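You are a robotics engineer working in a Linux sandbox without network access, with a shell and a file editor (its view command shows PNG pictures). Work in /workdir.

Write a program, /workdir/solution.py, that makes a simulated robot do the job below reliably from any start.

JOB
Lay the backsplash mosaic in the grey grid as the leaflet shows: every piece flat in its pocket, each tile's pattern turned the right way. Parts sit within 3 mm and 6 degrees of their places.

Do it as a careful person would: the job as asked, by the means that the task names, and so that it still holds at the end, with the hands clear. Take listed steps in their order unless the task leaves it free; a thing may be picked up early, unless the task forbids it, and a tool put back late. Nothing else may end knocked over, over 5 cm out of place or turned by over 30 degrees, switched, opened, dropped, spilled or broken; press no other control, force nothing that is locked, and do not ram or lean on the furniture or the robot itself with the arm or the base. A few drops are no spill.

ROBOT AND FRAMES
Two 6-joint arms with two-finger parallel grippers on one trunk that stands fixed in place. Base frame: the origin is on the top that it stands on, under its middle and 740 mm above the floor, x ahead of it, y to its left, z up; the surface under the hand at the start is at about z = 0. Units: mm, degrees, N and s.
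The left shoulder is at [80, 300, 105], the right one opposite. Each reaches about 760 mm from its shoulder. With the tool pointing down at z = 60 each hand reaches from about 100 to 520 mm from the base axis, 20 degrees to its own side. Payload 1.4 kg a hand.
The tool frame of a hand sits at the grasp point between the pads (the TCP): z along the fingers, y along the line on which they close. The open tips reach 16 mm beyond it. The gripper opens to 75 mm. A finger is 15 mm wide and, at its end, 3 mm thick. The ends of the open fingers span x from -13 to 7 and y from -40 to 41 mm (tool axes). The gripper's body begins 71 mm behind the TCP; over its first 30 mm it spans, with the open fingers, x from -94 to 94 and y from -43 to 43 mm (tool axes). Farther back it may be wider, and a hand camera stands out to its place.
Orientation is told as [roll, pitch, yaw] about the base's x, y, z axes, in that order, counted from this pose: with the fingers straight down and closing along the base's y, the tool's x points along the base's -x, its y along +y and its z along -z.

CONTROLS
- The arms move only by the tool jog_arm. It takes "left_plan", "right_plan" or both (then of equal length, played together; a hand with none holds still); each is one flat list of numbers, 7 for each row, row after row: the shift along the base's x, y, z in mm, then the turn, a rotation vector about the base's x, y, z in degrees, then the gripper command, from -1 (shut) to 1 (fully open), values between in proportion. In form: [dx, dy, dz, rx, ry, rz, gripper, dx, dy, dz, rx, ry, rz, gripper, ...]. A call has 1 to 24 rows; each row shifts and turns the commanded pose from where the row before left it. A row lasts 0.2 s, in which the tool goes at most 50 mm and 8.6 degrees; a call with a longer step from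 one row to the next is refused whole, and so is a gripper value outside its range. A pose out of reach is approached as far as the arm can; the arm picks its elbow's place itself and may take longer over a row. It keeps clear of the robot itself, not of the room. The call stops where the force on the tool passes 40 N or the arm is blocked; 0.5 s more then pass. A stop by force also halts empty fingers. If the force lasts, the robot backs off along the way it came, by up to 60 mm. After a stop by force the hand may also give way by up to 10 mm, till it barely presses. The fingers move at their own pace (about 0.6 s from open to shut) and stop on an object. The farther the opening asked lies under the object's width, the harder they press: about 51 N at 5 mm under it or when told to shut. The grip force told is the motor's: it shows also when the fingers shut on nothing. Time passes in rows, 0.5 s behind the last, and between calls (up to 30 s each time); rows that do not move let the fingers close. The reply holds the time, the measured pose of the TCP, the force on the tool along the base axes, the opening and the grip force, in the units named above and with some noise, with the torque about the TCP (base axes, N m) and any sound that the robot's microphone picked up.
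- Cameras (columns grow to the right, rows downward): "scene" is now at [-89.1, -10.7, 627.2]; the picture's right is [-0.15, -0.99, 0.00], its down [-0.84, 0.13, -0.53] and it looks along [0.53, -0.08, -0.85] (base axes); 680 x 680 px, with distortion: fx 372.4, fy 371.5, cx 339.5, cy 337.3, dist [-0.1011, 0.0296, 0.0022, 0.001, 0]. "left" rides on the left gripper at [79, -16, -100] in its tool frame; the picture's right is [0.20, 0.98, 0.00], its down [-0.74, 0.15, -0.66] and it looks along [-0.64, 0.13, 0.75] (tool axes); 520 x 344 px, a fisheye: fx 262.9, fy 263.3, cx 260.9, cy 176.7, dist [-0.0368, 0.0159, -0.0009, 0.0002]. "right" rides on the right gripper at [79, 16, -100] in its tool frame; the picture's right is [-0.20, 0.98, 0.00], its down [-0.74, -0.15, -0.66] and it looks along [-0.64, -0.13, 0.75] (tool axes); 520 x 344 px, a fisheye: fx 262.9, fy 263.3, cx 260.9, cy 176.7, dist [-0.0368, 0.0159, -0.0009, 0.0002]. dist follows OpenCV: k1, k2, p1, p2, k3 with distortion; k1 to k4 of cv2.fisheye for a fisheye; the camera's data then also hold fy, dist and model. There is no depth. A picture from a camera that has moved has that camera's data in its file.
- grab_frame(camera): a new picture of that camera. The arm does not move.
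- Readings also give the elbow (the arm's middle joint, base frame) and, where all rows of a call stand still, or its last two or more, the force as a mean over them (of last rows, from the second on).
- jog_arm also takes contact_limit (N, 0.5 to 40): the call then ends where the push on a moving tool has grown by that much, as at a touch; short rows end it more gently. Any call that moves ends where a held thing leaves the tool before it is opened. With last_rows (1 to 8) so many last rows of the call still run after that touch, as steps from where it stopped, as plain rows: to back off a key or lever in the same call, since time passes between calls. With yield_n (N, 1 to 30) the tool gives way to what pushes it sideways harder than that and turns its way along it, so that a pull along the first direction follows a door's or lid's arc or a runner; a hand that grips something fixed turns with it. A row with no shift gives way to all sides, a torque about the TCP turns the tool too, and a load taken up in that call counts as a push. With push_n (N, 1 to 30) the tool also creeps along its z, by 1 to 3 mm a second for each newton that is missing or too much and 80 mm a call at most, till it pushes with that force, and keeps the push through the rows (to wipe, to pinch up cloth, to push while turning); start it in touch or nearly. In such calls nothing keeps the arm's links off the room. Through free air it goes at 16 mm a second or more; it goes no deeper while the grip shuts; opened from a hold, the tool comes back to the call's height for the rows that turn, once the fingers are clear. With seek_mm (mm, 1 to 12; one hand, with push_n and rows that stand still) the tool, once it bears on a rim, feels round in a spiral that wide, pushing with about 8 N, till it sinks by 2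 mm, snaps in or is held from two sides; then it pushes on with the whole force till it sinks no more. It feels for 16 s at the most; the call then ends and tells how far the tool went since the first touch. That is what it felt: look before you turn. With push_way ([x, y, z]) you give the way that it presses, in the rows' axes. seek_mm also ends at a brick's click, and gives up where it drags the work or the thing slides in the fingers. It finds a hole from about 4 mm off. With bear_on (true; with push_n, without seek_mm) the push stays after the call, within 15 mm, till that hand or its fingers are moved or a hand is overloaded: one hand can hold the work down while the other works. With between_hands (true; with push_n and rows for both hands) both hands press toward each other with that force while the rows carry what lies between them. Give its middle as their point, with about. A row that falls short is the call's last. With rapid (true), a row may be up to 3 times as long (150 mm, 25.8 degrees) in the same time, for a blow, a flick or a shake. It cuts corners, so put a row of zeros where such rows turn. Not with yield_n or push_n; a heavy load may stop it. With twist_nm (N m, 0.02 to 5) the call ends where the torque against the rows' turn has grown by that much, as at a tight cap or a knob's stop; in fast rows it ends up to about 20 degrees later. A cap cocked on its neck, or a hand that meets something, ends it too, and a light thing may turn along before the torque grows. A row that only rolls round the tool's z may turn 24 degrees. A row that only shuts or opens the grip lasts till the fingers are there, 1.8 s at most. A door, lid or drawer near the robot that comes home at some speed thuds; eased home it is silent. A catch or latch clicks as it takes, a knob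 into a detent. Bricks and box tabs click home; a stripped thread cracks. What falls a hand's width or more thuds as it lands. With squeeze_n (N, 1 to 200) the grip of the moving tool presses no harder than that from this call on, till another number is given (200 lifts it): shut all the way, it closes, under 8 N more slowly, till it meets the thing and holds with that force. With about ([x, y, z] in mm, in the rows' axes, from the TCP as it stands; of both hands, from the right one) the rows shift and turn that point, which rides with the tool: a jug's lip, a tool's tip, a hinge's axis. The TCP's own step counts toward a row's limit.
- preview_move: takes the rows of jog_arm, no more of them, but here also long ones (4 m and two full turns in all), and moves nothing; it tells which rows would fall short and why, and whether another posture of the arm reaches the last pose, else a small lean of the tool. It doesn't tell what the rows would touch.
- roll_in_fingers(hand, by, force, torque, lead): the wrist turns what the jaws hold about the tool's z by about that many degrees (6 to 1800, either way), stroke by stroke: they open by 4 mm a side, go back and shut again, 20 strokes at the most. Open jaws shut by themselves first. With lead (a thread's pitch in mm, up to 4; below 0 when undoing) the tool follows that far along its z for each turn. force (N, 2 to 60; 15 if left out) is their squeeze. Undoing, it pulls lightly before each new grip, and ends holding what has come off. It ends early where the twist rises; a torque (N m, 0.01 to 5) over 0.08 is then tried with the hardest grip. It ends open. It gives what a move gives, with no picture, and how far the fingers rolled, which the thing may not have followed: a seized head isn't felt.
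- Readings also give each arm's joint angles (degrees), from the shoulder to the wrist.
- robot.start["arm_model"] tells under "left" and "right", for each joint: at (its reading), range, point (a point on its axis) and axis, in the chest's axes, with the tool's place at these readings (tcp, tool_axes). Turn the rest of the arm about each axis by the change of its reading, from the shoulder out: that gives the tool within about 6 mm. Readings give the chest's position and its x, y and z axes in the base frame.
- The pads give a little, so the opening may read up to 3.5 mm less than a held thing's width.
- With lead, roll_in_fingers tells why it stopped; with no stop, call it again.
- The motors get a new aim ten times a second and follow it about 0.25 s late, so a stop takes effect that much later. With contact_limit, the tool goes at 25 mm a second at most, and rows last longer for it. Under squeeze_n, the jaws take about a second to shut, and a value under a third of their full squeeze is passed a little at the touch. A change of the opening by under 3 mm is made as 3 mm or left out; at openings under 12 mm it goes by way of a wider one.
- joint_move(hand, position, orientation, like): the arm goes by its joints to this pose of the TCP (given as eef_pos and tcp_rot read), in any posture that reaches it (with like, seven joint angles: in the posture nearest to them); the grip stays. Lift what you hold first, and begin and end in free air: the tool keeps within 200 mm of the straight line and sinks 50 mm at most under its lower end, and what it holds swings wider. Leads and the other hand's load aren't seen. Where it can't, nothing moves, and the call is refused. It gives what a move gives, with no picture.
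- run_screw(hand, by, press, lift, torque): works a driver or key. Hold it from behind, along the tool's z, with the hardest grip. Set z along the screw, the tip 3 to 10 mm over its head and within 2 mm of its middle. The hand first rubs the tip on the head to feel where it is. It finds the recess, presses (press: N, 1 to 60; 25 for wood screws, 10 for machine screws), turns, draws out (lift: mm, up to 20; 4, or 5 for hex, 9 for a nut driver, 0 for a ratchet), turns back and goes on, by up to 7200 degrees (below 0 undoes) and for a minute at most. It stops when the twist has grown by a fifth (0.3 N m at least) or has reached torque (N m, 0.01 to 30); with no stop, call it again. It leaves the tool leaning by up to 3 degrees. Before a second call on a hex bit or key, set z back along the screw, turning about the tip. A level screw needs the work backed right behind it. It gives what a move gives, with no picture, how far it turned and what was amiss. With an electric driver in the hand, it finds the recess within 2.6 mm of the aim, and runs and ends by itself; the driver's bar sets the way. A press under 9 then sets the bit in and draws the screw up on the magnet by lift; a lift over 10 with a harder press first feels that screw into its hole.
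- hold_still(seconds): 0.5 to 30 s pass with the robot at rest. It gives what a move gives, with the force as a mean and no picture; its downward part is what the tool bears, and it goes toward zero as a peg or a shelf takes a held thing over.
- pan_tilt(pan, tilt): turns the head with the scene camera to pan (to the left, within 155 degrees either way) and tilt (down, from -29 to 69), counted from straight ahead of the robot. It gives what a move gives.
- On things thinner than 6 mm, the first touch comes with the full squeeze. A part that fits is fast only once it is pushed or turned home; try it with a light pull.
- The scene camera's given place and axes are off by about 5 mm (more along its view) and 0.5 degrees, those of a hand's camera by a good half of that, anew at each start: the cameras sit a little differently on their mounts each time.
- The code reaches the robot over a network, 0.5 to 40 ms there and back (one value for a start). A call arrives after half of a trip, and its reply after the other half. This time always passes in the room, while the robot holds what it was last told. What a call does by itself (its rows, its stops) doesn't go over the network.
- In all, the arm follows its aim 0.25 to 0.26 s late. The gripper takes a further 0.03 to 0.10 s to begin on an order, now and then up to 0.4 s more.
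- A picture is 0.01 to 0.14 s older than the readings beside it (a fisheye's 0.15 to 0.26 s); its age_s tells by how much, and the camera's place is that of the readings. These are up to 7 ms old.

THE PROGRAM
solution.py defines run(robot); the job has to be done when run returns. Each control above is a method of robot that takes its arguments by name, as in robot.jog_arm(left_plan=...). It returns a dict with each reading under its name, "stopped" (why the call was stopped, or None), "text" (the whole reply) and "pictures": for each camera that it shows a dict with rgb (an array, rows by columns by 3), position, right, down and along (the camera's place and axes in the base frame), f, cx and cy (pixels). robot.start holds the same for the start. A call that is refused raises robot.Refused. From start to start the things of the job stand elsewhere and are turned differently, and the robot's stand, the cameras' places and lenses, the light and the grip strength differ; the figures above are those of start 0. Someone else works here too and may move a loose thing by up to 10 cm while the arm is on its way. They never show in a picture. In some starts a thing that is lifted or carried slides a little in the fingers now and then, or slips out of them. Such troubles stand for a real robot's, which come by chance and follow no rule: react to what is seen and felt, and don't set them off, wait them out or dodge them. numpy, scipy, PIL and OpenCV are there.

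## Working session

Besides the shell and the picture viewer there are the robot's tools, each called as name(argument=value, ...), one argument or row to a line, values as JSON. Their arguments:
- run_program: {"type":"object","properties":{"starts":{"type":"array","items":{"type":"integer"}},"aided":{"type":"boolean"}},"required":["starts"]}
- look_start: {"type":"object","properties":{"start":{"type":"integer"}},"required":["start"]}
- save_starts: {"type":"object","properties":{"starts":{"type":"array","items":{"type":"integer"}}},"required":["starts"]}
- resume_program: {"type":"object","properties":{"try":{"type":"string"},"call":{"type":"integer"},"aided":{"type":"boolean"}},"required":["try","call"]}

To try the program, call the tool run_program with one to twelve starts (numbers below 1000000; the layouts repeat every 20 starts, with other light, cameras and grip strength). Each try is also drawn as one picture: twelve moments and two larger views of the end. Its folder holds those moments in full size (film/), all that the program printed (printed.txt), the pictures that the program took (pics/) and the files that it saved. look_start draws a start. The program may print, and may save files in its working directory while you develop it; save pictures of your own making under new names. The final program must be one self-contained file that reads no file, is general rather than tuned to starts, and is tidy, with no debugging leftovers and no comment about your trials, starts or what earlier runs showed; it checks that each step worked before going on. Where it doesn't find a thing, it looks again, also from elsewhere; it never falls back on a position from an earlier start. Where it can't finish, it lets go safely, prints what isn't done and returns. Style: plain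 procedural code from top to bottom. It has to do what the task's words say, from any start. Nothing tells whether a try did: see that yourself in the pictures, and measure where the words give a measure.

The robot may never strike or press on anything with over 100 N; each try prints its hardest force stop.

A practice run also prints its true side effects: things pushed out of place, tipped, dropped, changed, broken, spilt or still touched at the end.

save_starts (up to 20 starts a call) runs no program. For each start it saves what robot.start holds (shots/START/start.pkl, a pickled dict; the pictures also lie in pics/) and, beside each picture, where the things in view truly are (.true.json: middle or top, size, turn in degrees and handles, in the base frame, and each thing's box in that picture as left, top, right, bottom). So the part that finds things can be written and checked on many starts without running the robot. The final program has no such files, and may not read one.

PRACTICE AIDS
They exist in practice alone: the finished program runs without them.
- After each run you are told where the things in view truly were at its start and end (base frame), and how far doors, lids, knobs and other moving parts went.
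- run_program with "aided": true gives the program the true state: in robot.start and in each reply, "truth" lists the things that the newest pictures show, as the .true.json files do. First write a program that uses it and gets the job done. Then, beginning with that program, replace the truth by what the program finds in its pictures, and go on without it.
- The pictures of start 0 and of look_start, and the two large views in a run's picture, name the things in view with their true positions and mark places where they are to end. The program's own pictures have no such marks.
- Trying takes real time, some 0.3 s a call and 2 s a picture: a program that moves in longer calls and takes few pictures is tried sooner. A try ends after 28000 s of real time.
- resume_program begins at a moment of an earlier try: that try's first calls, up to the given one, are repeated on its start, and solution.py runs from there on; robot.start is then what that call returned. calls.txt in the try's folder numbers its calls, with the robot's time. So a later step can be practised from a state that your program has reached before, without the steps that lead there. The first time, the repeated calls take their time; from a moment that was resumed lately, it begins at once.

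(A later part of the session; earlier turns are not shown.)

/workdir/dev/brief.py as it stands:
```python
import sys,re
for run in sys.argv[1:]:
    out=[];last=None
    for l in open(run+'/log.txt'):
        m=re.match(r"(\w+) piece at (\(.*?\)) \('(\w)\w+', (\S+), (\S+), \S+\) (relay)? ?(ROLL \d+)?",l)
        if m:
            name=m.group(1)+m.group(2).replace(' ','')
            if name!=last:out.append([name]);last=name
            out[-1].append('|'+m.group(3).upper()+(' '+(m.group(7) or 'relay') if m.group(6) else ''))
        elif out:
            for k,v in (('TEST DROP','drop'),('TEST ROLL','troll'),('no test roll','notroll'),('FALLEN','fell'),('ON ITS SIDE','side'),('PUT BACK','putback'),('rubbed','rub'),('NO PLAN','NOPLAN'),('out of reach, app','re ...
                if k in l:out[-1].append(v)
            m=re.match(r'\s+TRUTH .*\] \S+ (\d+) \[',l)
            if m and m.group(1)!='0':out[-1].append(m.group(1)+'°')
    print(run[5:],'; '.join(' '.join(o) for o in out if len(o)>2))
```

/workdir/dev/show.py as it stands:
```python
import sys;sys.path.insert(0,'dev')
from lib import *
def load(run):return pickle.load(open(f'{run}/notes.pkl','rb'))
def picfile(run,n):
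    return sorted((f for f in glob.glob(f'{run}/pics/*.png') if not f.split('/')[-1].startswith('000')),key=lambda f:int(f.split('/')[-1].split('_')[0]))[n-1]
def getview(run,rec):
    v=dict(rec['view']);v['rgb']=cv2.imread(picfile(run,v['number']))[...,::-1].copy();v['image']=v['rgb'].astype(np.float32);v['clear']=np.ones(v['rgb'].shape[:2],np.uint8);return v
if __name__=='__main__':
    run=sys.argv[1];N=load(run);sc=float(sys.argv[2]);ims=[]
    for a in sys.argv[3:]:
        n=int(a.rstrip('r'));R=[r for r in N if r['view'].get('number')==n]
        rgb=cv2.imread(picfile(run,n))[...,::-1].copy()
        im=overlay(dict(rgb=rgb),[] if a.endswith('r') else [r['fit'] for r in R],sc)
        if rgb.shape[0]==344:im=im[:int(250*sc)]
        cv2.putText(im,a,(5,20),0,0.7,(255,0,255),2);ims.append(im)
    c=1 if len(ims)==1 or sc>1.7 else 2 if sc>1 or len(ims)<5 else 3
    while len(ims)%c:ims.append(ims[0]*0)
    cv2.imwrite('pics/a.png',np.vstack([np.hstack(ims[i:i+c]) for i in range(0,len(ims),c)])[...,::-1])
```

```bash
cd /workdir; python3 dev/build.py debug; cat dev/debug_head.py; cat src/d_job.py
```

```text
import pickle, sys, time, traceback
np.set_printoptions(precision=2, suppress=True, linewidth=190)
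NOTES, JOGS, JOB, ATTEMPTS, LIMIT = [], [], {}, 9, 3500
def setup_test(job):
    pass
def begin_notes(job):
    JOB['job'] = job; job['time'] = 0
def drop_test(job, arm, plan):
    kind = plan['piece']['kind']; todo = DROPS.get('tile' if kind in TILES else kind)
    if plan['piece']['rolled']: return True
    share = todo.pop(0) if todo else None
    if share is None:
        return True
    if share == 'roll':
        print('   TEST ROLL'); plan['piece']['top'] = np.random.default_rng(job['shots']).normal(size=3)
        piece = plan['piece']; piece['pose'] = piece['source']
        for p in sorted(roll_plans(job, piece), key=lambda p: p['cost']):
            if p['arm'] is arm and np.allclose(p['grip'], plan['grip']) and allowed(job, arm, [p['end']]):
                roll_over(job, arm, p); piece['top'] = -piece['top']
                return False
        print('   no test roll'); piece['top'] = np.zeros(3)
        return True
    path = route(job, arm, standing_on(plan['piece'], plan['end'], CARRY)); n = max(1, int(share * len(path)))
    print('   TEST DROP', share)
    jog(job, arm, path[:n], 0); arm['opening'] = SIZE[plan['piece']['kind']][1] + 12; jog(job, arm, (path + path[-1:])[n:n + 3], 0)
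    set_fingers(job, arm, 0); set_fingers(job, arm, 0)
    return False
def note(tag, view, fit, job=None, arm=None, start=None):
    views = [{k: v for k, v in view.items() if k not in ('rgb', 'image', 'clear')} for view in (view if isinstance(view, list) else [view])]
    view = views[0]
    rec = dict(tag=tag, view=view, views=views, fit=fit, start=start, caller=sys._getframe(2).f_code.co_name)
    if job:
        rec['things'] = [dict(kind=t['kind'], pose=t['pose'], pocket=bool(t.get('pocket'))) for t in job['things']]
    if arm:
        rec['arm'] = {k: v for k, v in arm.items() if k in ('name', 'q', 'play', 'gap', 'mount', 'errors')}
    if fit:
        rec['fit'] = dict(fit, edges={k: v.astype(np.float32) for k, v in fit['edges'].items() if k in ('pixels', 'normal', 'offset', 'rest', 'strength', 'view', 'trust')})
    NOTES.append(rec)
    if tag in ('grid', 'mount', 'head'):
        print('     #%d' % view.get('number', -1), tag, fit and (round(float(fit['share']), 2), fit['count']), fit and fit['x'])
def note_jog(arm, before, part, reply, arrived):
    arm['force'] = reply[arm['name'] + '_ft_force']; JOB['job']['time'] = reply['time_s']
    if reply['time_s'] > LIMIT and not arm['held']: print('TIME LIMIT'); raise SystemExit
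    JOGS.append(dict(arm=arm['name'], before=before, aim0=arm['aim'], aims=np.array(part), q=arm['q'], gap=arm['gap'], opening=arm['opening'], force=arm['force'], t=reply['time_s'], held=bool(arm['held']), stopped=reply['stopped']))
    if not arrived:
        print('   STOP', str(reply['stopped'])[:90], [l[:150] for l in reply['text'].splitlines() if 'out of reach' in l], part[-1] - arm['q'], tool_pose(arm)[:3, 3], arm['gap'], arm['force'])
    for line in reply['text'].splitlines():
        if 'sound' in line.lower() or 'heard' in line.lower():
            print('   SOUND', line[:200])
def note_settle(arm, q, way, error):
    JOGS[-1].update(goal=q, way=way, error=error, bias=arm['bias'])
    print('      settle', error, arm['bias'])
_run = run
_print = print
LOG = open('log.txt', 'w')
def print(*a):
    _print(*a, file=LOG, flush=True)
def run(robot):
    t = time.time(); c = time.process_time()
    try:
        _run(robot)
    except SystemExit:
        pass
    except Exception:
        print(traceback.format_exc()); _print(traceback.format_exc()[-600:])
    _print('real', round(time.time() - t), 'cpu', round(time.process_time() - c), 'empty', [i for i, p in enumerate(JOB['job'].get('pockets', [])) if not p['piece'] and not SKIP(i)])
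    pickle.dump(NOTES, open('notes.pkl', 'wb')); pickle.dump(JOGS, open('jogs.pkl', 'wb'))
def note_corner(kind, views, things, start, result):
    note(kind, views, None, dict(things=things), start=start); NOTES[-1].update(result=result, caller=sys._getframe(2).f_code.co_name)
    return result
def tell_truth(job, arm, pose, views):
    if not job.get('truth'):
        return
    def near(truth):
        truth = truth['things'] if isinstance(truth, dict) else truth
        return [t for t in truth if np.linalg.norm(np.array(t.get('centre', (0, 0, 0)))[:2] - pose[:2, 3]) < 22]
    seen = [t for v in views for t in near(v['truth'])][-1:]
    if not seen:
        job['robot'].pan_tilt(pan=150, tilt=-20); job['robot'].hold_still(seconds=0.5)
        for camera in ('scene', 'left' if arm['name'] == 'right' else 'right'):
            job['truth'] = job['robot'].grab_frame(camera=camera).get('truth'); job['shots'] += 1
        seen = near(job['truth'])
    for t in seen:
        print('   TRUTH', *[v for k, v in t.items() if k not in ('box', 'size')])
# ---------------------------------------------------------------- finding the things

def pieces(job):
    return job['things'][2:]


def upright(kind):
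    return 'corner' if kind in CORNERS else kind


def loose(job, kind=None):
    return [piece for piece in pieces(job) if not piece['pocket'] and kind in (None, upright(piece['kind']))]


def others(job, piece):
    return [thing for thing in job['things'] if thing is not piece]


def missing(job, kind):
    needed = sum(pocket['kind'] == kind for pocket in job['pockets'])
    return max(0, needed - sum(upright(piece['kind']) == kind for piece in pieces(job)))


def give_up_on(job, piece):
    """Forget a piece that isn't where it seemed to be, and distrust that place."""
    job['doubts'].append((upright(piece['kind']), piece['pose'][:2, 3]))
    job['things'] = others(job, piece)


def overlap(a, b):
    """The larger of the shares by which two pieces cover each other, seen from above."""
    def covered(one, other):
        points = apply(inverse(other['pose']) @ one['pose'], footprint(one['kind']))
        return np.mean((np.abs(points[:, :2]) < np.array(SIZE[other['kind']][:2]) / 2 + 3).all(1))

    return max(covered(a, b), covered(b, a))


def in_grid(job, piece):
    points = apply(inverse(job['things'][0]['pose']) @ piece['pose'], footprint(piece['kind']))
    return (np.abs(points[:, :2]) < GRID_OUTSIDE).all(1).any()


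def ready_arms(job):
    return [arm for arm in job['arms'] if arm['ready']]


def head_views(job):
    """Pictures of the head's camera: first as it stood at the start, then turned to either side."""
    make_room(job, None)
    pan, tilt = job['robot'].start['head pan, tilt']
    for turn in (0, -25, 25):
        job['robot'].pan_tilt(pan=pan + turn, tilt=tilt)
        job['robot'].hold_still(seconds=0.5)
        view = take_picture(job, 'scene')
        if job['things']:
            fit = align_things([view], job['things'], landmarks(job), view['pose'][:3, 3],
                               spread(6, 6, 6, 0.6, 0.6, 0.6), (8, 5, 3, 2))
            note('head', view, fit, job)  # DEBUG
            if fit and fit['share'] > 0.6:
                view['pose'] = inverse(fit['motion']) @ view['pose']
        yield view


def hand_views(job):
    """Pictures of the hands' cameras from all over the board."""
    for arm in ready_arms(job):
        make_room(job, arm)
        rise(job, arm, 120)
        for x, y in ((-90, 400), (90, 400), (90, 230), (-90, 230), (-90, 50), (90, 50)):
            place = apply(job['things'][0]['pose'], (x, y * arm['side'], 120 - FLOOR))
            poses = [pointing_down(place, yaw, -20) for yaw in range(-90, 91, 30)]
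            pose = min(poses, key=lambda pose: strain(job, arm, pose, OPEN))
            if strain(job, arm, pose, OPEN) < 12 and move(job, arm, pose, OPEN, 2):
                yield look(job, arm)


def find_grid(job):
    """Find the grid and the leaflet that leans behind it."""
    for view in head_views(job):
        for score, pose in search(view, 'grid', np.array([300, 0, FLOOR]), 300)[:1]:
            fit = align_things([view], [dict(kind='grid', pose=pose)], [0], pose[:3, 3],
                               spread(8, 8, 8, 0.3, 0.3, 3), (5, 3, 2, 2))
            if score < 0.6 or not fit or fit['share'] < 0.6:
                continue
            # The camera's place is least sure along its view; the grid's known height settles it.
            seen, along = fit['motion'] @ pose, view['pose'][:3, 2]
            grid = level_pose(seen[:3, 3] + along * (FLOOR - seen[2, 3]) / along[2], yaw_of(seen))
            view['pose'], leaflets = grid @ inverse(seen) @ view['pose'], []
            for y in range(-120, 121, 40):
                foot = grid @ pose_of((BOARD_OUTSIDE[0] + 18, y, LEAFLET_FOOT - FLOOR), (0, -LEAFLET_TILT, 0))
                guess = foot @ pose_of((LEAFLET[0], 0, 0))
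                fit = align_things([view], [dict(kind='leaflet', pose=guess)], [0], guess[:3, 3],
                                   spread(20, 30, 0.1, 0.1, 0.1, 2), (14, 8, 4, 3, 2))
                leaflets += [(fit['share'], fit['motion'] @ guess)] if fit else []
            share, leaflet = max(leaflets, key=lambda match: match[0], default=(0, None))
            print('grid', grid[:3, 3], yaw_of(grid), 'leaflet', share, apply(inverse(grid) @ leaflet, (-150, 0, 0)))  # DEBUG
            if share > 0.3:
                job['things'] = [dict(kind='grid', pose=grid), dict(kind='leaflet', pose=leaflet)]
                return True
    return False


def spot_pieces(job, view):
    """What may be missing pieces in this picture, as (score, piece)."""
    grid, leaflet = job['things'][:2]
    eye, found = view['pose'][:3, 3], []
    for kind in (kind for kind in SIZE if missing(job, kind)):
        top = (BOARD if kind == 'corner' else STAND) + SIZE[kind][2] - FLOOR
        for centre in ((x, y, top) for x in (-150, 30, 210) for y in range(-450, 451, 180)):
            for score, pose in search(view, kind, apply(grid['pose'], centre), 92):
                place = apply(inverse(grid['pose']), pose[:3, 3])
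                doubts = sum(k == kind and np.linalg.norm(p - pose[:2, 3]) < 20 for k, p in job['doubts'])
                doubts += trace(eye, unit(pose[None, :3, 3] - eye), [leaflet])[0][0] == 0
                doubts += np.sum(np.abs(place[:2]) - BOARD_OUTSIDE > (40, 0))
                if kind == 'corner' and np.max(np.abs(place[:2]) - BOARD_OUTSIDE) > 2:
                    pose[:3, 3] += (pose[:3, 3] - eye) * BOARD / (eye[2] - pose[2, 3])
                piece = dict(kind=kind, pose=pose, pocket=None, tried=[], examined=False, measured=False,
                             rolled=False, top=np.zeros(3))
                found.append((score - 0.1 * doubts, piece))
    return found


def collect(job, found, needed):
    """Take on the best of these as the missing pieces, unless their place is taken."""
    for score, piece in sorted(found, key=lambda match: -match[0]):
        clash = any(overlap(piece, p) > (0.3 if not p['pocket'] or COLOUR[p['kind']] == COLOUR[piece['kind']] else 0.9)
                    for p in pieces(job))
        if score > needed and missing(job, piece['kind']) and not clash:
            job['things'].append(piece)
            print('  survey', piece['kind'], round(score, 2), piece['pose'][:2, 3].round(), round(yaw_of(piece['pose'])))  # DEBUG


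def survey(job, kinds):
    """Look for the missing pieces of these kinds: with the head's camera, then with those of the hands."""
    found = []
    for views in (head_views, hand_views):
        for view in views(job):
            found += spot_pieces(job, view)
            collect(job, found, 0.68)
            if not any(missing(job, kind) for kind in kinds):
                return
    # Only when everything has been looked at is a poor likeness worth a closer look.
    if ready_arms(job):
        collect(job, [match for match in found if upright(match[1]['kind']) in kinds], 0.55)


def refine(views, things, kind, pose, covariance, reaches=()):
    """Align a piece among these things from this pose on. Gives its pose and the share of its edges that were found."""
    if kind in CORNERS:
        return note_corner(kind, views, things, pose, align_corner(views, things, kind, pose, covariance))  # DEBUG
        return align_corner(views, things, kind, pose, covariance)
    fit = align_things(views, things + [dict(kind=kind, pose=pose)], [len(things)], pose[:3, 3], covariance, reaches)
    note(kind, views, fit, dict(things=things), start=pose)  # DEBUG
    return (fit['motion'] @ pose, fit['share']) if fit else (pose, 0)


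def put_on_ground(view, things, kind, pose, height):
    """A piece's distance is the least sure part of its pose: if it lies about level on something, that settles it.

    In doubt, it is still at the height at which it was last seen.
    """
    eye, choices = view['pose'][:3, 3], []
    for level in (0, BOARD, FLOOR, STAND):
        lift = level + SIZE[kind][2] - pose[2, 3]
        flat = level_pose(pose[:3, 3] + (pose[:3, 3] - eye) * lift / (pose[2, 3] - eye[2]), yaw_of(pose))
        under = np.median(heights_under(apply(flat, footprint(kind)), things))
        if abs(under - (BOARD if level == STAND else level)) < 1:
            choices.append((abs(lift) + 0.4 * abs(flat[2, 3] - height), abs(lift), level, flat))
    _, lift, _, flat = min(choices, default=(0, np.inf, 0, None))
    if lift > 7 or tilt_of(pose) > 6:
        return pose, 0
    return refine([view], things, kind, flat, spread(2, 2, 0.7 if kind in TILES else 0.2, 0.3, 0.3, 2), (3, 2, 2))


def is_twin(job, piece, pose):
    """Whether what lies at this pose is not this piece, but another one of its colour."""
    return any(overlap(dict(piece, pose=pose), other) > 0.7 for other in others(job, piece)
               if COLOUR[other['kind']] == COLOUR[piece['kind']])


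def candidates_in(job, view, piece):
    """The likeliest level poses of a piece in a picture of the hand, at or near where it was last seen."""
    place = piece['pose'][:3, 3]
    matches = [(score - 0.001 * np.linalg.norm(pose[:3, 3] - place), pose)
               for score, pose in search(view, piece['kind'], place, 115) if not is_twin(job, piece, pose)]
    return sorted(matches, key=lambda match: -match[0])[:3]


def mistaken(view, kind, pose):
    """Whether the picture shows that what was taken for a strip of one length is something else."""
    return kind in STRIPS and (strip_brightness(view, kind, pose) < 0.08 or strip_faults(view, kind, pose) >= 1)


def locate(job, view, piece):
    """Find a piece that lies level in a picture of the hand."""
    kind, things = piece['kind'], others(job, piece)
    for score, guess in candidates_in(job, view, piece):
        free, free_share = refine([view], things, kind, guess, spread(6, 6, 6, 1.5, 1.5, 8), (10, 6, 4, 3, 2, 2))
        pose, share = put_on_ground(view, things, kind, free, piece['pose'][2, 3])
        # Far from the grid the arm's own height is unsure, and a tile is large enough to tell its distance.
        if kind in TILES and tilt_of(free) < 3 and free_share > share + 0.15:
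< truncated lines 288-683 >
..., 1):
        return False
    if not piece['examined'] or not (kind in CORNERS or in_grid(job, piece) or tilt_of(was) > 3):
        if not locate(job, look(job, arm), piece) and not piece['examined']:
            return False
    change = difference(piece['pose'], was)
    cost, _, tool = approach(job, piece, grip)
    cost += strain(job, arm, tool, SIZE[kind][1] + 14)
    if np.linalg.norm(change[:2]) > 25 or abs(change[5]) > 25 or cost == np.inf:
        return False
    gap = wide(job, kind, tool)
    height = 14 + max(0, -finger_room(tool, SIZE[kind][1], gap + 24, things) - 9)
    if not move(job, arm, vantage(job, arm, kind, tool, height), gap, 2):
        return False
    doubt = 0.3 if piece['examined'] and in_grid(job, piece) else 1
    covariance = doubt ** 2 * spread(2, 2, 1 if kind in TILES else 0.2, 0.5, 0.5, 2)
    pose, share = refine([look(job, arm)], things, kind, piece['pose'], covariance, (6 * doubt + 0.5, 3, 2, 2))
    print('   close', round(share, 2), difference(pose, piece['pose']), pose[:3, 3], round(tilt_of(pose), 1))  # DEBUG
    if share < (0.3 if kind in STRIPS and piece['examined'] else 0.5):
        return False
    piece['pose'] = pose
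    cost, opening, tool = approach(job, piece, grip)
    if cost == np.inf or not (move(job, arm, raised(tool, 13), opening) and settle(job, arm, tool, 0.6)):
        return False
    set_fingers(job, arm, 0)
    if not holds(arm) or notice_roll(job, arm, piece):
        print('   empty', arm['gap'])  # DEBUG
        set_fingers(job, arm, opening)
        return False
    if not piece['tried'] and not in_grid(job, piece) and tilt_of(pose) < 3:
        job['spots'].append(dict(kind=kind, pose=level_pose(pose[:3, 3], yaw_of(pose))))
    # The pads centre and square the piece; along them it stays as it lay.
    off = difference(inverse(tool_pose(arm)) @ pose, inverse(grip))
    in_hand = motion_about(inverse(grip)[:3, 3], off * (1, 0, 1, 0, 1, 0)) @ inverse(grip)
    arm['held'], piece['grip'], piece['taken'], piece['source'] = piece, inverse(in_hand), inverse(in_hand), pose
    return move(job, arm, standing_on(piece, tool_pose(arm), max(CARRY, pose[2, 3] + 3)))


def see_in_hand(job, arm, view, anew=False):
    """Measure how the held piece sits between the fingers. False if it is gone or can't be made out.

    Anew, it is also looked for where it would be after sliding.
    """
    piece, tool = arm['held'], tool_pose(arm)
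    if not holds(arm):
        return False
    kind, was, about_tips = piece['kind'], inverse(piece['taken']), np.eye(6)
    about_tips[:3, 3:] = np.radians(np.cross(np.eye(3), was[:3, 3] - TIP)).T
    axes = np.kron(np.eye(2), tool[:3, :3]) @ about_tips

    def fit(slide, sigmas, reaches):
        guess = tool @ motion_about(np.array(TIP), np.array([slide[0], 0, slide[1], 0, slide[2], 0])) @ was
        guess = slid_to_end(view, kind, guess, 10 if anew else 4) if kind in STRIPS else guess
        pose, share = refine([view], others(job, piece), kind, guess, axes @ sigmas @ axes.T, reaches)
        return slid_to_end(view, kind, pose, 4) if kind in STRIPS else pose, share

    if kind in CORNERS:
        # Little shows of a black piece between black fingers, so only a clearly better fit counts.
        pose, share = fit((0, 0, 0), spread(1.5, 0.3, 0.2, 0.5, 1, 0.3), ()) if anew else (None, 0)
        if anew: print('   hand', round(share, 2), round(fit((0, 0, 0), spread(0.2, 0.3, 0.2, 0.5, 1, 0.3), ())[1], 2), difference(inverse(tool) @ pose, was), 'gap', arm['gap'])  # DEBUG
        if share > 0.55 and share > fit((0, 0, 0), spread(0.2, 0.3, 0.2, 0.5, 1, 0.3), ())[1] + 0.1:
            piece['pose'], piece['grip'] = pose, inverse(pose) @ tool
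        return True
    depth = (1.2 if anew else 0.6) if kind in TILES else 0.2
    pose, share = fit((0, 0, 0), spread(1.5, 0.3, depth, 0.5, 1, 0.3), (6, 4, 2, 2))
    print('   hand', anew, round(share, 2), difference(inverse(tool) @ pose, was), 'gap', arm['gap'])  # DEBUG
    if anew and share < 0.75:
        slides = product((0, -6, 6), (0, 4), (0, -12, 12))
        fits = [fit(slide, spread(3, 0.3, 2, 0.5, 6, 0.3), (8, 6, 4, 2, 2)) for slide in slides]
        pose, share = max(fits + [(pose, share + 0.15)], key=lambda fitted: fitted[1])
        print('   slid?', round(share, 2), difference(inverse(tool) @ pose, was))  # DEBUG
    # A share of nought means that no edge stands out against this background, which tells nothing new.
    seen = share > (0.55 if kind in TILES else 0.4)
    if seen:
        piece['pose'], piece['grip'] = pose, inverse(pose) @ tool
        piece['taken'] = piece['grip'] if anew else piece['taken']
    return seen or share == 0


def miss_of(kind, pose, target):
    """How far a piece's lower corners lie from their places in the pocket: along it, across it and above it."""
    return apply(inverse(target) @ turned_towards(pose, target, SYMMETRY[kind]), corners_of(kind)) - corners_of(kind)


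def play_used(kind, pose, target):
    """The share of the pocket's play that a piece at this pose takes up."""
    play = (1.4, 1.4) if kind in TILES else (1.4, 2.2) if kind in STRIPS else (2.2, 2.2)
    return np.max(np.abs(miss_of(kind, pose, target)[:, :2]) / play)


def lower(job, arm, target):
    """Bring the held piece down to just over its pocket, steering by the camera. False if that couldn't be done."""
    piece = arm['held']
    kind = piece['kind']
    above = raised(target @ piece['grip'], max(15, SIZE[kind][2] + 2))
    if not (move(job, arm, above, rest=2) and see_in_hand(job, arm, look(job, arm))):
        return False
    for attempt in range(6):
        height = max(5, release_height(job, piece, target @ piece['grip']))
        if not settle(job, arm, raised(target @ piece['grip'], height), 0.45 if kind in TILES else 0.55):
            return False
        view = look(job, arm)
        if not (see_in_hand(job, arm, view) and view['located']):
            return False
        miss = miss_of(kind, piece['pose'], target); print('   servo', miss[:, :2].mean(0), np.abs(miss[:, :2]).max(0), miss[:, 2], round(height, 1))  # DEBUG
        if play_used(kind, piece['pose'], target) < 0.5 + 0.07 * attempt:
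            return True
        # Down here, between its neighbours, a piece has no room for a large correction.
        if np.abs(miss_of(kind, piece['pose'], target)[:, :2]).max() > 3:
            return False
    return False


def let_go(job, arm, air):
    arm['held'] = None
    set_fingers(job, arm, arm['width'] + air)


def place(job, arm, target):
    """Carry the held piece over its pocket, lower it and let go. False if that couldn't be done."""
    piece = arm['held']
    true_target, target = target, target @ pose_of(OFFSETS.pop(0)) if OFFSETS else target  # DEBUG
    for attempt in range(3):
        rise(job, arm, standing_on(piece, tool_pose(arm), CARRY)[2, 3])
        if attempt:
            anchor(job, arm)
        if not (holds(arm) and move(job, arm, standing_on(piece, target @ piece['grip'], CARRY), rest=2)):
            return False
        seen = see_in_hand(job, arm, look(job, arm), True)
        if seen and strain(job, arm, target @ piece['grip'], arm['gap']) < np.inf and lower(job, arm, target):
            let_go(job, arm, 4)
            piece['pose'] = target
            piece['pose'] = true_target  # DEBUG
            return True
    return False


def set_down(job, arm, tool, spot, clearance=1):
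    """Set the held piece down with this pose of the tool, so that it comes to lie as the spot tells."""
    piece = arm['held']
    ground = apply(spot['pose'], corners_of(spot['kind']))[:, 2].min()
    levels = (CARRY + 10, CARRY + 10, ground + 10, ground + clearance)
    for pose, level in zip((tool_pose(arm), tool, tool, tool), levels):
        if not (holds(arm) and move(job, arm, standing_on(piece, pose, level), rest=2)):
            break
        if level == ground + 10:
            look(job, arm)
    if holds(arm):
        let_go(job, arm, 8)
        turn = yaw_of(inverse(spot['pose']) @ piece['pose'])
        piece.update(kind=spot['kind'], pose=spot['pose'] @ level_pose((0, 0, 0), turn))


def roll_over(job, arm, plan):
    """Set the held strip down on its edge, and draw the lower finger out from under it as it tips over."""
    piece = arm['held']
    set_down(job, arm, plan['end'], plan['spot'], -1)
    if not arm['held']:
        # Should it fall back on its side, its top faces the way the fingers point.
        piece.update(rolled=False, top=plan['end'][:3, 2])
        move(job, arm, tool_pose(arm) @ pose_of((0, 0, -25)), rest=1)


def carry_out(job, plan):
    """Move a piece as planned. However that goes, the hand ends empty, and the piece's pose is the best guess."""
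    arm, piece = plan['arm'], plan['piece']
    picked = pick(job, arm, piece, plan['grip'])
    picked = picked and drop_test(job, arm, plan)  # DEBUG
    if picked and plan['rolls']:
        roll_over(job, arm, plan)
    elif picked and plan['spot']:
        set_down(job, arm, plan['end'], plan['spot'])
    elif picked:
        place(job, arm, plan['target'])
    if arm['held'] and holds(arm):
        print('   PUT BACK')  # DEBUG
        set_down(job, arm, piece['source'] @ piece['grip'], dict(kind=piece['kind'], pose=piece['source']))
    if arm['held']:
        print('   FALLEN', piece['pose'][:3, 3], arm['gap'])  # DEBUG
        arm['held'] = None
        piece['pose'] = level_pose(np.r_[piece['pose'][:2, 3], STAND + SIZE[piece['kind']][2]], yaw_of(piece['pose']))
    piece['tried'].append(plan['key'])


def lies_in(piece, pocket):
    """Whether a piece lies flat in a pocket, turned the right way."""
    poses = pocket['kind'], piece['pose'], pocket['pose']
    heights = miss_of(*poses)[:, 2]
    print('   SEAT', piece['kind'], round(play_used(*poses), 2), miss_of(*poses)[:, :2].mean(0), heights)  # DEBUG
    flat = max(np.ptp(heights), *np.abs(heights)) < (3.2 if pocket['kind'] in STRIPS else 2.5)
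    return piece['kind'] == pocket['kind'] and flat and play_used(*poses) < 1.6


def rub_home(job, plan, radius):
    """Press the fingertips on a tile that rides on a rib, and slide it in circles until it drops in."""
    arm, grip, target = plan['arm'], plan['grip'], plan['target']
    touch = target @ pose_of(-apply(grip, TIP) * (0, 0, 1) + (0, 0, 6.5 * np.hypot(grip[2, 0], grip[2, 1]))) @ grip
    off = (plan['piece']['pose'] - target)[:3, 3]
    make_room(job, arm)
    if not (move(job, arm, raised(touch, 30), 22) and move(job, arm, raised(pose_of(off) @ touch, 7), rest=2)):
        return
    angles = np.arctan2(-off[1], -off[0]) + np.linspace(0, 4 * np.pi, 17)
    radii, heights = radius * np.minimum(np.linspace(2, 0, 17), 1), np.linspace(off[2] - 2, -1.5, 17)
    shifts = [off + (0, 0, 2), off, off - (0, 0, 2), (0, 0, off[2] - 2)]
    shifts += zip(radii * np.cos(angles), radii * np.sin(angles), heights)
    aims = [solve(arm, pose_of(shift) @ touch, arm['q']) for shift in shifts]
    if all(aim is not None for aim in aims):
        jog(job, arm, [aim + 0.5 * arm['bias'] for aim in aims], 1)
        print('   rubbed', difference(tool_pose(arm), touch), arm['force'])  # DEBUG


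def fill(job, pocket):
    """One attempt to fill a pocket."""
    kind = pocket['kind']
    if missing(job, kind):
        survey(job, [kind])
    for piece in loose(job) if kind in STRIPS else ():
        if piece['kind'] in STRIPS and not (piece['measured'] or in_grid(job, piece)):
            measure_strip(job, piece)
    # From afar, a corner piece that stands can't be told from one that lies on its side.
    for piece in loose(job, kind):
        if kind in CORNERS and not piece['examined']:
            examine(job, piece)
    plan = choose_plan(job, pocket)
    if plan:
        print(pocket['name'], plan['tag'], 'relay' * (plan['target'] is None), 'ROLL %.0f' % plan['cost'] * plan['rolls'], plan['piece']['pose'][:2, 3].round(), 't', job['time'], '#', job['shots'])  # DEBUG
        carry_out(job, plan)
        pocket['plan'] = pocket['plan'] if plan['spot'] else plan
    if not plan: print('NO PLAN', pocket['name'])  # DEBUG
    for piece in [plan['piece']] if plan else loose(job, kind):
        for radius in (5, 6.5, 8, None):
            if not examine(job, piece):
                break
            if lies_in(piece, pocket):
                flat = level_pose(np.r_[piece['pose'][:2, 3], pocket['pose'][2, 3]], yaw_of(piece['pose']))
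                piece['pose'], piece['pocket'], pocket['piece'] = flat, pocket, piece
                return
            if not (radius and kind in TILES and pocket['plan'] and play_used(kind, piece['pose'], pocket['pose']) < 6):
                break
            rub_home(job, dict(pocket['plan'], piece=piece), radius)


def verify(job):
    """Look the mosaic over, and strike off the pieces that don't lie in their pockets after all."""
    views = [look(job, arm) for arm in ready_arms(job) for _ in tour(job, arm, 3)]
    for pocket in (pocket for pocket in job['pockets'] if pocket['piece']):
        piece = pocket['piece']
        pose, share = refine(views, others(job, piece), piece['kind'], piece['pose'],
                             spread(2, 2, 2, 3, 3, 3), (4, 3, 2, 2))
        print('verify', pocket['name'], round(share, 2))  # DEBUG
        if share < 0.7 or not lies_in(dict(piece, pose=pose), pocket):
            piece['pocket'] = pocket['piece'] = None
            if examine(job, piece) and lies_in(piece, pocket):
                piece['pocket'], pocket['piece'] = pocket, piece


def run(robot):
    job = dict(robot=robot, arms=[make_arm(robot.start, name) for name in ('left', 'right')],
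               things=[], doubts=[], spots=[])
    begin_notes(job)  # DEBUG
    if not find_grid(job):
        print('Not done: the grid was not found.')
        return
    grid = job['things'][0]['pose']
    job['pockets'] = [dict(kind=kind, name=f'{kind} piece at ({x}, {y})', piece=None, plan=None,
                           pose=grid @ level_pose((x, y, SIZE[kind][2]), yaw))
                      for step in STEPS for kind, x, y, yaw in step]
    survey(job, SIZE)
    setup_test(job)  # DEBUG
    for arm in job['arms']:
        arm['ready'] = calibrate(job, arm) or calibrate(job, arm)
    attempts = 0
    for _ in range(2):
        for pocket in job['pockets']:
            if SKIP([p is pocket for p in job['pockets']].index(True)): continue  # DEBUG
            for _ in range(9):
                if _ >= ATTEMPTS: break  # DEBUG
                if not pocket['piece'] and attempts < 60:
                    attempts += 1
                    fill(job, pocket)
        verify(job)
        if all(pocket['piece'] for pocket in job['pockets']):
            break
        if all(p['piece'] or SKIP(i) for i, p in enumerate(job['pockets'])): break  # DEBUG
    make_room(job, None)
    for pocket in job['pockets']:
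        if not pocket['piece']:
            print(f"Not done: the {pocket['name']} of the grid isn't laid.")
```

run_program(
  starts=[143,141,160,150],
  aided=true,
)

```text
start 143: the program ran to its end; ended at 2062 s after 1008 calls; force stops 0; side effects: none; picture: runs/030_start143/film.png
truly, at the start (base frame, mm): blue tile middle [180.0, 75.0, 24.0], turned -93.0 degrees; yellow tile middle [180.0, -385.0, 24.0], turned -178.0 degrees; yellow tile middle [265.0, 155.0, 24.0], turned -89.0 degrees; blue tile middle [180.0, -305.0, 24.0], turned -92.0 degrees; green tile middle [350.0, -305.0, 24.0], turned -87.0 degrees; red tile middle [265.0, -385.0, 24.0], turned 93.0 degrees; red tile middle [350.0, 155.0, 24.0], turned -2.0 degrees; green tile middle [265.0, -305.0, 24.0], turned 89.0 degrees; blue tile middle [180.0, 155.0, 24.0], turned -177.0 degrees; yellow tile middle [265.0, 75.0, 24.0], turned -1.0 degrees; yellow tile middle [350.0, -385.0, 24.0], turned 179.0 degrees; blue tile middle [350.0, 75.0, 24.0], turned 88.0 degrees; long border strip middle [285.0, 280.0, 27.0], turned 0.0 degrees; short border strip middle [285.0, 230.0, 27.0], turned 0.0 degrees; long border strip middle [285.0, -510.0, 27.0], turned 0.0 degrees; short border strip middle [285.0, -460.0, 27.0], turned 0.0 degrees
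truly, at the end (base frame, mm): purple t-shirt middle [237.0, -708.0, 44.0], its own corners (two of the hem, then the upper outer ends) [[245.0, -802.0, 3.0], [219.0, -698.0, 2.0], [366.0, -789.0, 12.0], [178.0, -777.0, 1.0]], the middle of its top edge [269.0, -598.0, 5.0], 12% lying open
real 2354 cpu 279 empty []

start 141: the program ran to its end; ended at 1778 s after 900 calls; force stops 0; side effects: none; picture: runs/030_start141/film.png
truly, at the start (base frame, mm): blue tile middle [180.0, 25.0, 24.0], turned -93.0 degrees; yellow tile middle [180.0, -435.0, 24.0], turned -178.0 degrees; yellow tile middle [265.0, 105.0, 24.0], turned -89.0 degrees; blue tile middle [180.0, -355.0, 24.0], turned -92.0 degrees; green tile middle [350.0, -355.0, 24.0], turned -87.0 degrees; red tile middle [265.0, -435.0, 24.0], turned 93.0 degrees; red tile middle [350.0, 105.0, 24.0], turned -2.0 degrees; green tile middle [265.0, -355.0, 24.0], turned 89.0 degrees; blue tile middle [180.0, 105.0, 24.0], turned -177.0 degrees; yellow tile middle [265.0, 25.0, 24.0], turned -1.0 degrees; yellow tile middle [350.0, -435.0, 24.0], turned 179.0 degrees; blue tile middle [350.0, 25.0, 24.0], turned 88.0 degrees; long border strip middle [285.0, 230.0, 27.0], turned 0.0 degrees; short border strip middle [285.0, 180.0, 27.0], turned 0.0 degrees; long border strip middle [285.0, -560.0, 27.0], turned 0.0 degrees; short border strip middle [285.0, -510.0, 27.0], turned 0.0 degrees
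truly, at the end (base frame, mm): purple t-shirt middle [237.0, -758.0, 44.0], its own corners (two of the hem, then the upper outer ends) [[245.0, -852.0, 3.0], [219.0, -748.0, 2.0], [366.0, -839.0, 12.0], [178.0, -827.0, 1.0]], the middle of its top edge [269.0, -648.0, 5.0], 12% lying open
real 1908 cpu 202 empty []

start 160: the program ran to its end; ended at 1934 s after 993 calls; force stops 0; side effects: none; picture: runs/030_start160/film.png
truly, at the start (base frame, mm): blue tile middle [180.0, 125.0, 24.0], turned -93.0 degrees; yellow tile middle [180.0, -335.0, 24.0], turned -178.0 degrees; yellow tile middle [265.0, 205.0, 24.0], turned -89.0 degrees; blue tile middle [180.0, -255.0, 24.0], turned -92.0 degrees; green tile middle [350.0, -255.0, 24.0], turned -87.0 degrees; red tile middle [265.0, -335.0, 24.0], turned 93.0 degrees; red tile middle [350.0, 205.0, 24.0], turned -2.0 degrees; green tile middle [265.0, -255.0, 24.0], turned 89.0 degrees; blue tile middle [180.0, 205.0, 24.0], turned -177.0 degrees; yellow tile middle [265.0, 125.0, 24.0], turned -1.0 degrees; yellow tile middle [350.0, -335.0, 24.0], turned 179.0 degrees; blue tile middle [350.0, 125.0, 24.0], turned 88.0 degrees; long border strip middle [285.0, 330.0, 27.0], turned 0.0 degrees; short border strip middle [285.0, 280.0, 27.0], turned 0.0 degrees; long border strip middle [285.0, -460.0, 27.0], turned 0.0 degrees; short border strip middle [285.0, -410.0, 27.0], turned 0.0 degrees
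truly, at the end (base frame, mm): purple t-shirt middle [237.0, -658.0, 44.0], its own corners (two of the hem, then the upper outer ends) [[245.0, -752.0, 3.0], [219.0, -648.0, 2.0], [366.0, -739.0, 12.0], [178.0, -727.0, 1.0]], the middle of its top edge [269.0, -548.0, 5.0], 12% lying open; polishing cloth middle [249.0, 475.0, 26.0], its own corners [[307.0, 551.0, 4.0], [265.0, 455.0, 2.0], [154.0, 549.0, 4.0], [350.0, 427.0, 11.0]], 21% lying open
real 2166 cpu 156 empty []

start 150: the program ran to its end; ended at 2158 s after 1039 calls; force stops 0; side effects: none; picture: runs/030_start150/film.png
truly, at the start (base frame, mm): blue tile middle [230.0, 75.0, 24.0], turned -93.0 degrees; yellow tile middle [230.0, -385.0, 24.0], turned -178.0 degrees; yellow tile middle [315.0, 155.0, 24.0], turned -89.0 degrees; blue tile middle [230.0, -305.0, 24.0], turned -92.0 degrees; green tile middle [400.0, -305.0, 24.0], turned -87.0 degrees; red tile middle [315.0, -385.0, 24.0], turned 93.0 degrees; red tile middle [400.0, 155.0, 24.0], turned -2.0 degrees; green tile middle [315.0, -305.0, 24.0], turned 89.0 degrees; blue tile middle [230.0, 155.0, 24.0], turned -177.0 degrees; yellow tile middle [315.0, 75.0, 24.0], turned -1.0 degrees; yellow tile middle [400.0, -385.0, 24.0], turned 179.0 degrees; blue tile middle [400.0, 75.0, 24.0], turned 88.0 degrees; long border strip middle [335.0, 280.0, 27.0], turned 0.0 degrees; short border strip middle [335.0, 230.0, 27.0], turned 0.0 degrees; long border strip middle [335.0, -510.0, 27.0], turned 0.0 degrees; short border strip middle [335.0, -460.0, 27.0], turned 0.0 degrees
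truly, at the end (base frame, mm): purple t-shirt middle [287.0, -708.0, 44.0], its own corners (two of the hem, then the upper outer ends) [[295.0, -802.0, 3.0], [269.0, -698.0, 2.0], [416.0, -789.0, 12.0], [228.0, -777.0, 1.0]], the middle of its top edge [319.0, -598.0, 5.0], 12% lying open
real 2424 cpu 230 empty []
```

```bash
cd /workdir; python3 dev/brief.py runs/030_start143 runs/030_start141 runs/030_start160 runs/030_start150 2>&1 | cut -c1-200 | head -150; python3 dev/end.py runs/030_start143 runs/030_start141 runs/030_start160 runs/030_start150; cat dev/end.py
```

```text
030_start143 yellow(52,-26) |R fell |R; short(0,-114) |R survey; long(-88,0) |L 90°; corner(-88,-114) |R relay |L relay |R
030_start141 blue(-52,-78) |R survey survey
030_start160 red(0,26) |R fell 10° 10° |L; long(-88,0) |L 90°; corner(-88,-114) |R relay |L relay |R
030_start150 short(0,-114) |R |R; long(-88,0) |L 90°; corner(-88,114) |L 90° |R; corner(-88,-114) |L relay |L relay |R
(400, 640, 3)
import sys,glob,cv2,numpy as np
ims=[]
for run in sys.argv[1:]:
    im=cv2.imread(sorted(glob.glob(run+'/film/*.png'))[-1]);f=im.astype(float)
    m=(f[...,0]>1.3*f[...,2]+15).astype(np.float32);k=im.shape[0]/680
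    m[:int(im.shape[0]*0.38)]=0;m[int(im.shape[0]*0.62):]=0;m[:,:int(im.shape[1]*0.3)]=0;m[:,int(im.shape[1]*0.7):]=0
    y,x=np.argwhere(m>0).mean(0).astype(int);a,b=int(60*k),int(85*k)
    c=cv2.resize(im[y-a:y+a,x-b:x+b],(510,360),interpolation=cv2.INTER_CUBIC);cv2.putText(c,run.split('_')[-1],(4,18),0,0.6,(0,0,0),2);ims.append(c)
while len(ims)%3:ims.append(ims[0]*0)
cv2.imwrite('pics/a.png',np.vstack([np.hstack(ims[i:i+3]) for i in range(0,len(ims),3)]));print(im.shape)
```

View /workdir/pics/a.png

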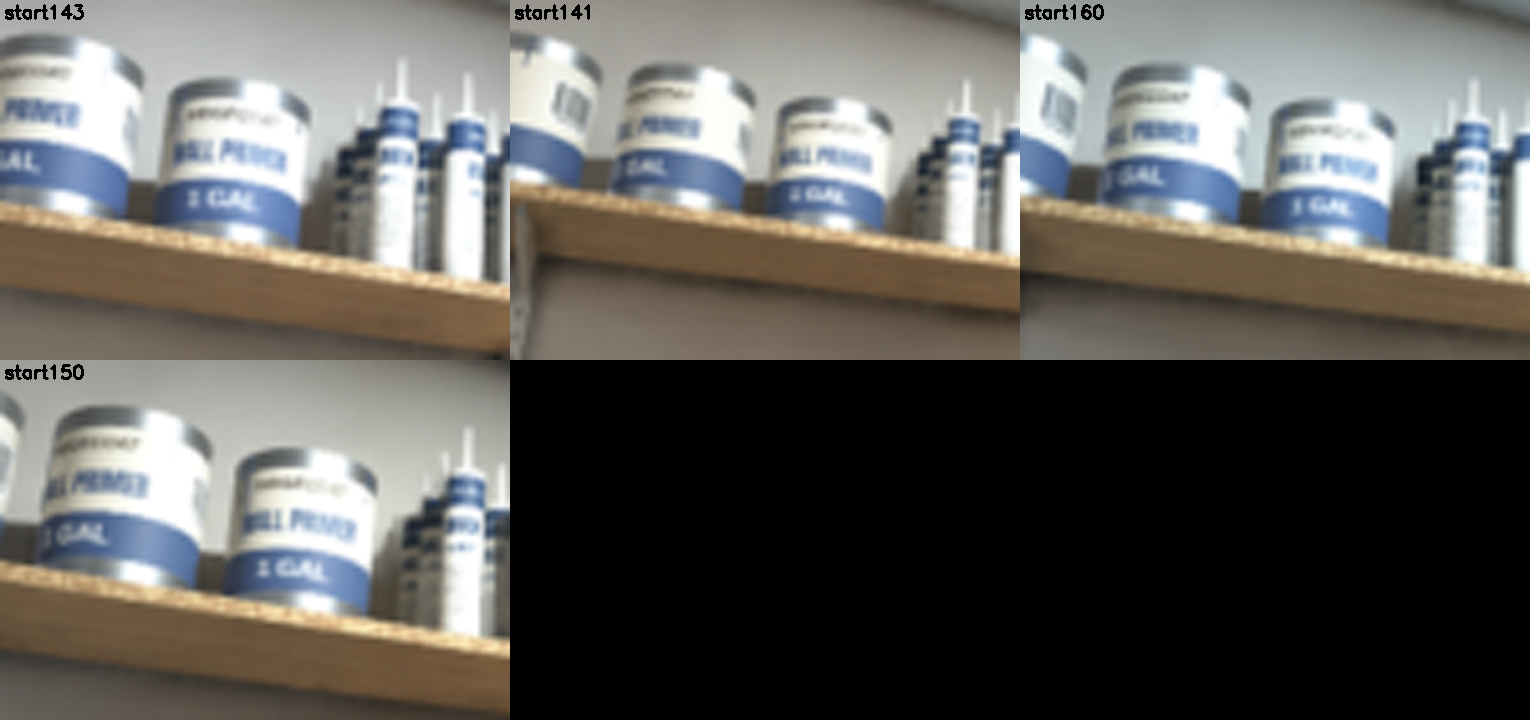

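```bash
cd /workdir; cat dev/fin.py; for s in 143 141 160 150; do echo == $s; python3 dev/fin.py runs/030_start$s 2>&1 | cut -c1-220 | tail -30; done
```

```text
import sys;sys.path.insert(0,'dev')
from show import *
TRAY={**{k:(285,-65) for k in(0,9,13)},**{k:(285,-165) for k in(1,4,11,19)},**{k:(335,-115) for k in(2,5,8,10,12,15,16,17,18)},**{k:(285,-115) for k in(3,6,7,14)}}
for run in sys.argv[1:]:
    N=load(run);c=np.array(TRAY[int(run.split('start')[1])%20]);P=[s for st in STEPS for s in st];last={};leaf=[]
    for r in N:
        for v in r['views']:
            T=v.get('truth') or [];T=T['things'] if isinstance(T,dict) else T
            for t in T:
                if 'leaflet' in t['name'] and (not leaf or (leaf[-1][1]!=t['centre'] and v['number']>leaf[-1][0])):leaf.append((v['number'],t['centre']))
                for i,(k,x,y,yaw) in enumerate(P):
                    if k in t['name'] and np.hypot(*(np.array(t['centre'][:2])-c-(x,y)))<12 and v['number']>=last.get(i,(0,))[0]:
                        last[i]=(v['number'],np.array(t['centre'])-(*(c+(x,y)),0),wrapped(t['yaw']-yaw,SYMMETRY[k]),t['tilt'])
    bad=[(i,last.get(i)) for i in range(20) if i not in last or np.abs(last[i][1][:2]).max()>2.5 or abs(last[i][1][2]-(21 if i<12 else 24 if i<16 else 26))>0.6 or abs(last[i][2])>5 or last[i][3]>3]
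    print(run,'bad',bad,'cubes',[(last[i][0],*last[i][1],last[i][2],last[i][3]) for i in range(16,20) if i in last].__repr__().replace('np.float64',''),'leaflet',leaf)
== 143
runs/030_start143 bad [(18, None)] cubes [(282, (0.0), (0.0), (26.0), 0.0, 0), (284, (1.0), (1.0), (26.0), 0.0, 0), (284, (1.0), (0.0), (26.0), 0.0, 0)] leaflet [(198, [555.0, -140.0, 133.0])]
== 141
runs/030_start141 bad [] cubes [(257, (1.0), (-1.0), (26.0), 0.0, 0), (259, (1.0), (0.0), (26.0), 1.0, 0), (256, (0.0), (0.0), (26.0), -1.0, 0), (259, (1.0), (0.0), (26.0), 0.0, 0)] leaflet [(191, [564.0, -181.0, 133.0])
== 160
runs/030_start160 bad [(17, None), (18, None), (19, None)] cubes [(206, (0.0), (0.0), (26.0), 0.0, 0)] leaflet [(185, [564.0, -99.0, 133.0])]
== 150
runs/030_start150 bad [] cubes [(274, (1.0), (1.0), (26.0), 0.0, 0), (269, (0.0), (1.0), (26.0), 0.0, 0), (270, (1.0), (1.0), (26.0), 1.0, 0), (272, (0.0), (1.0), (26.0), -1.0, 0)] leaflet [(180, [605.0, -140.0, 133.0])]
```

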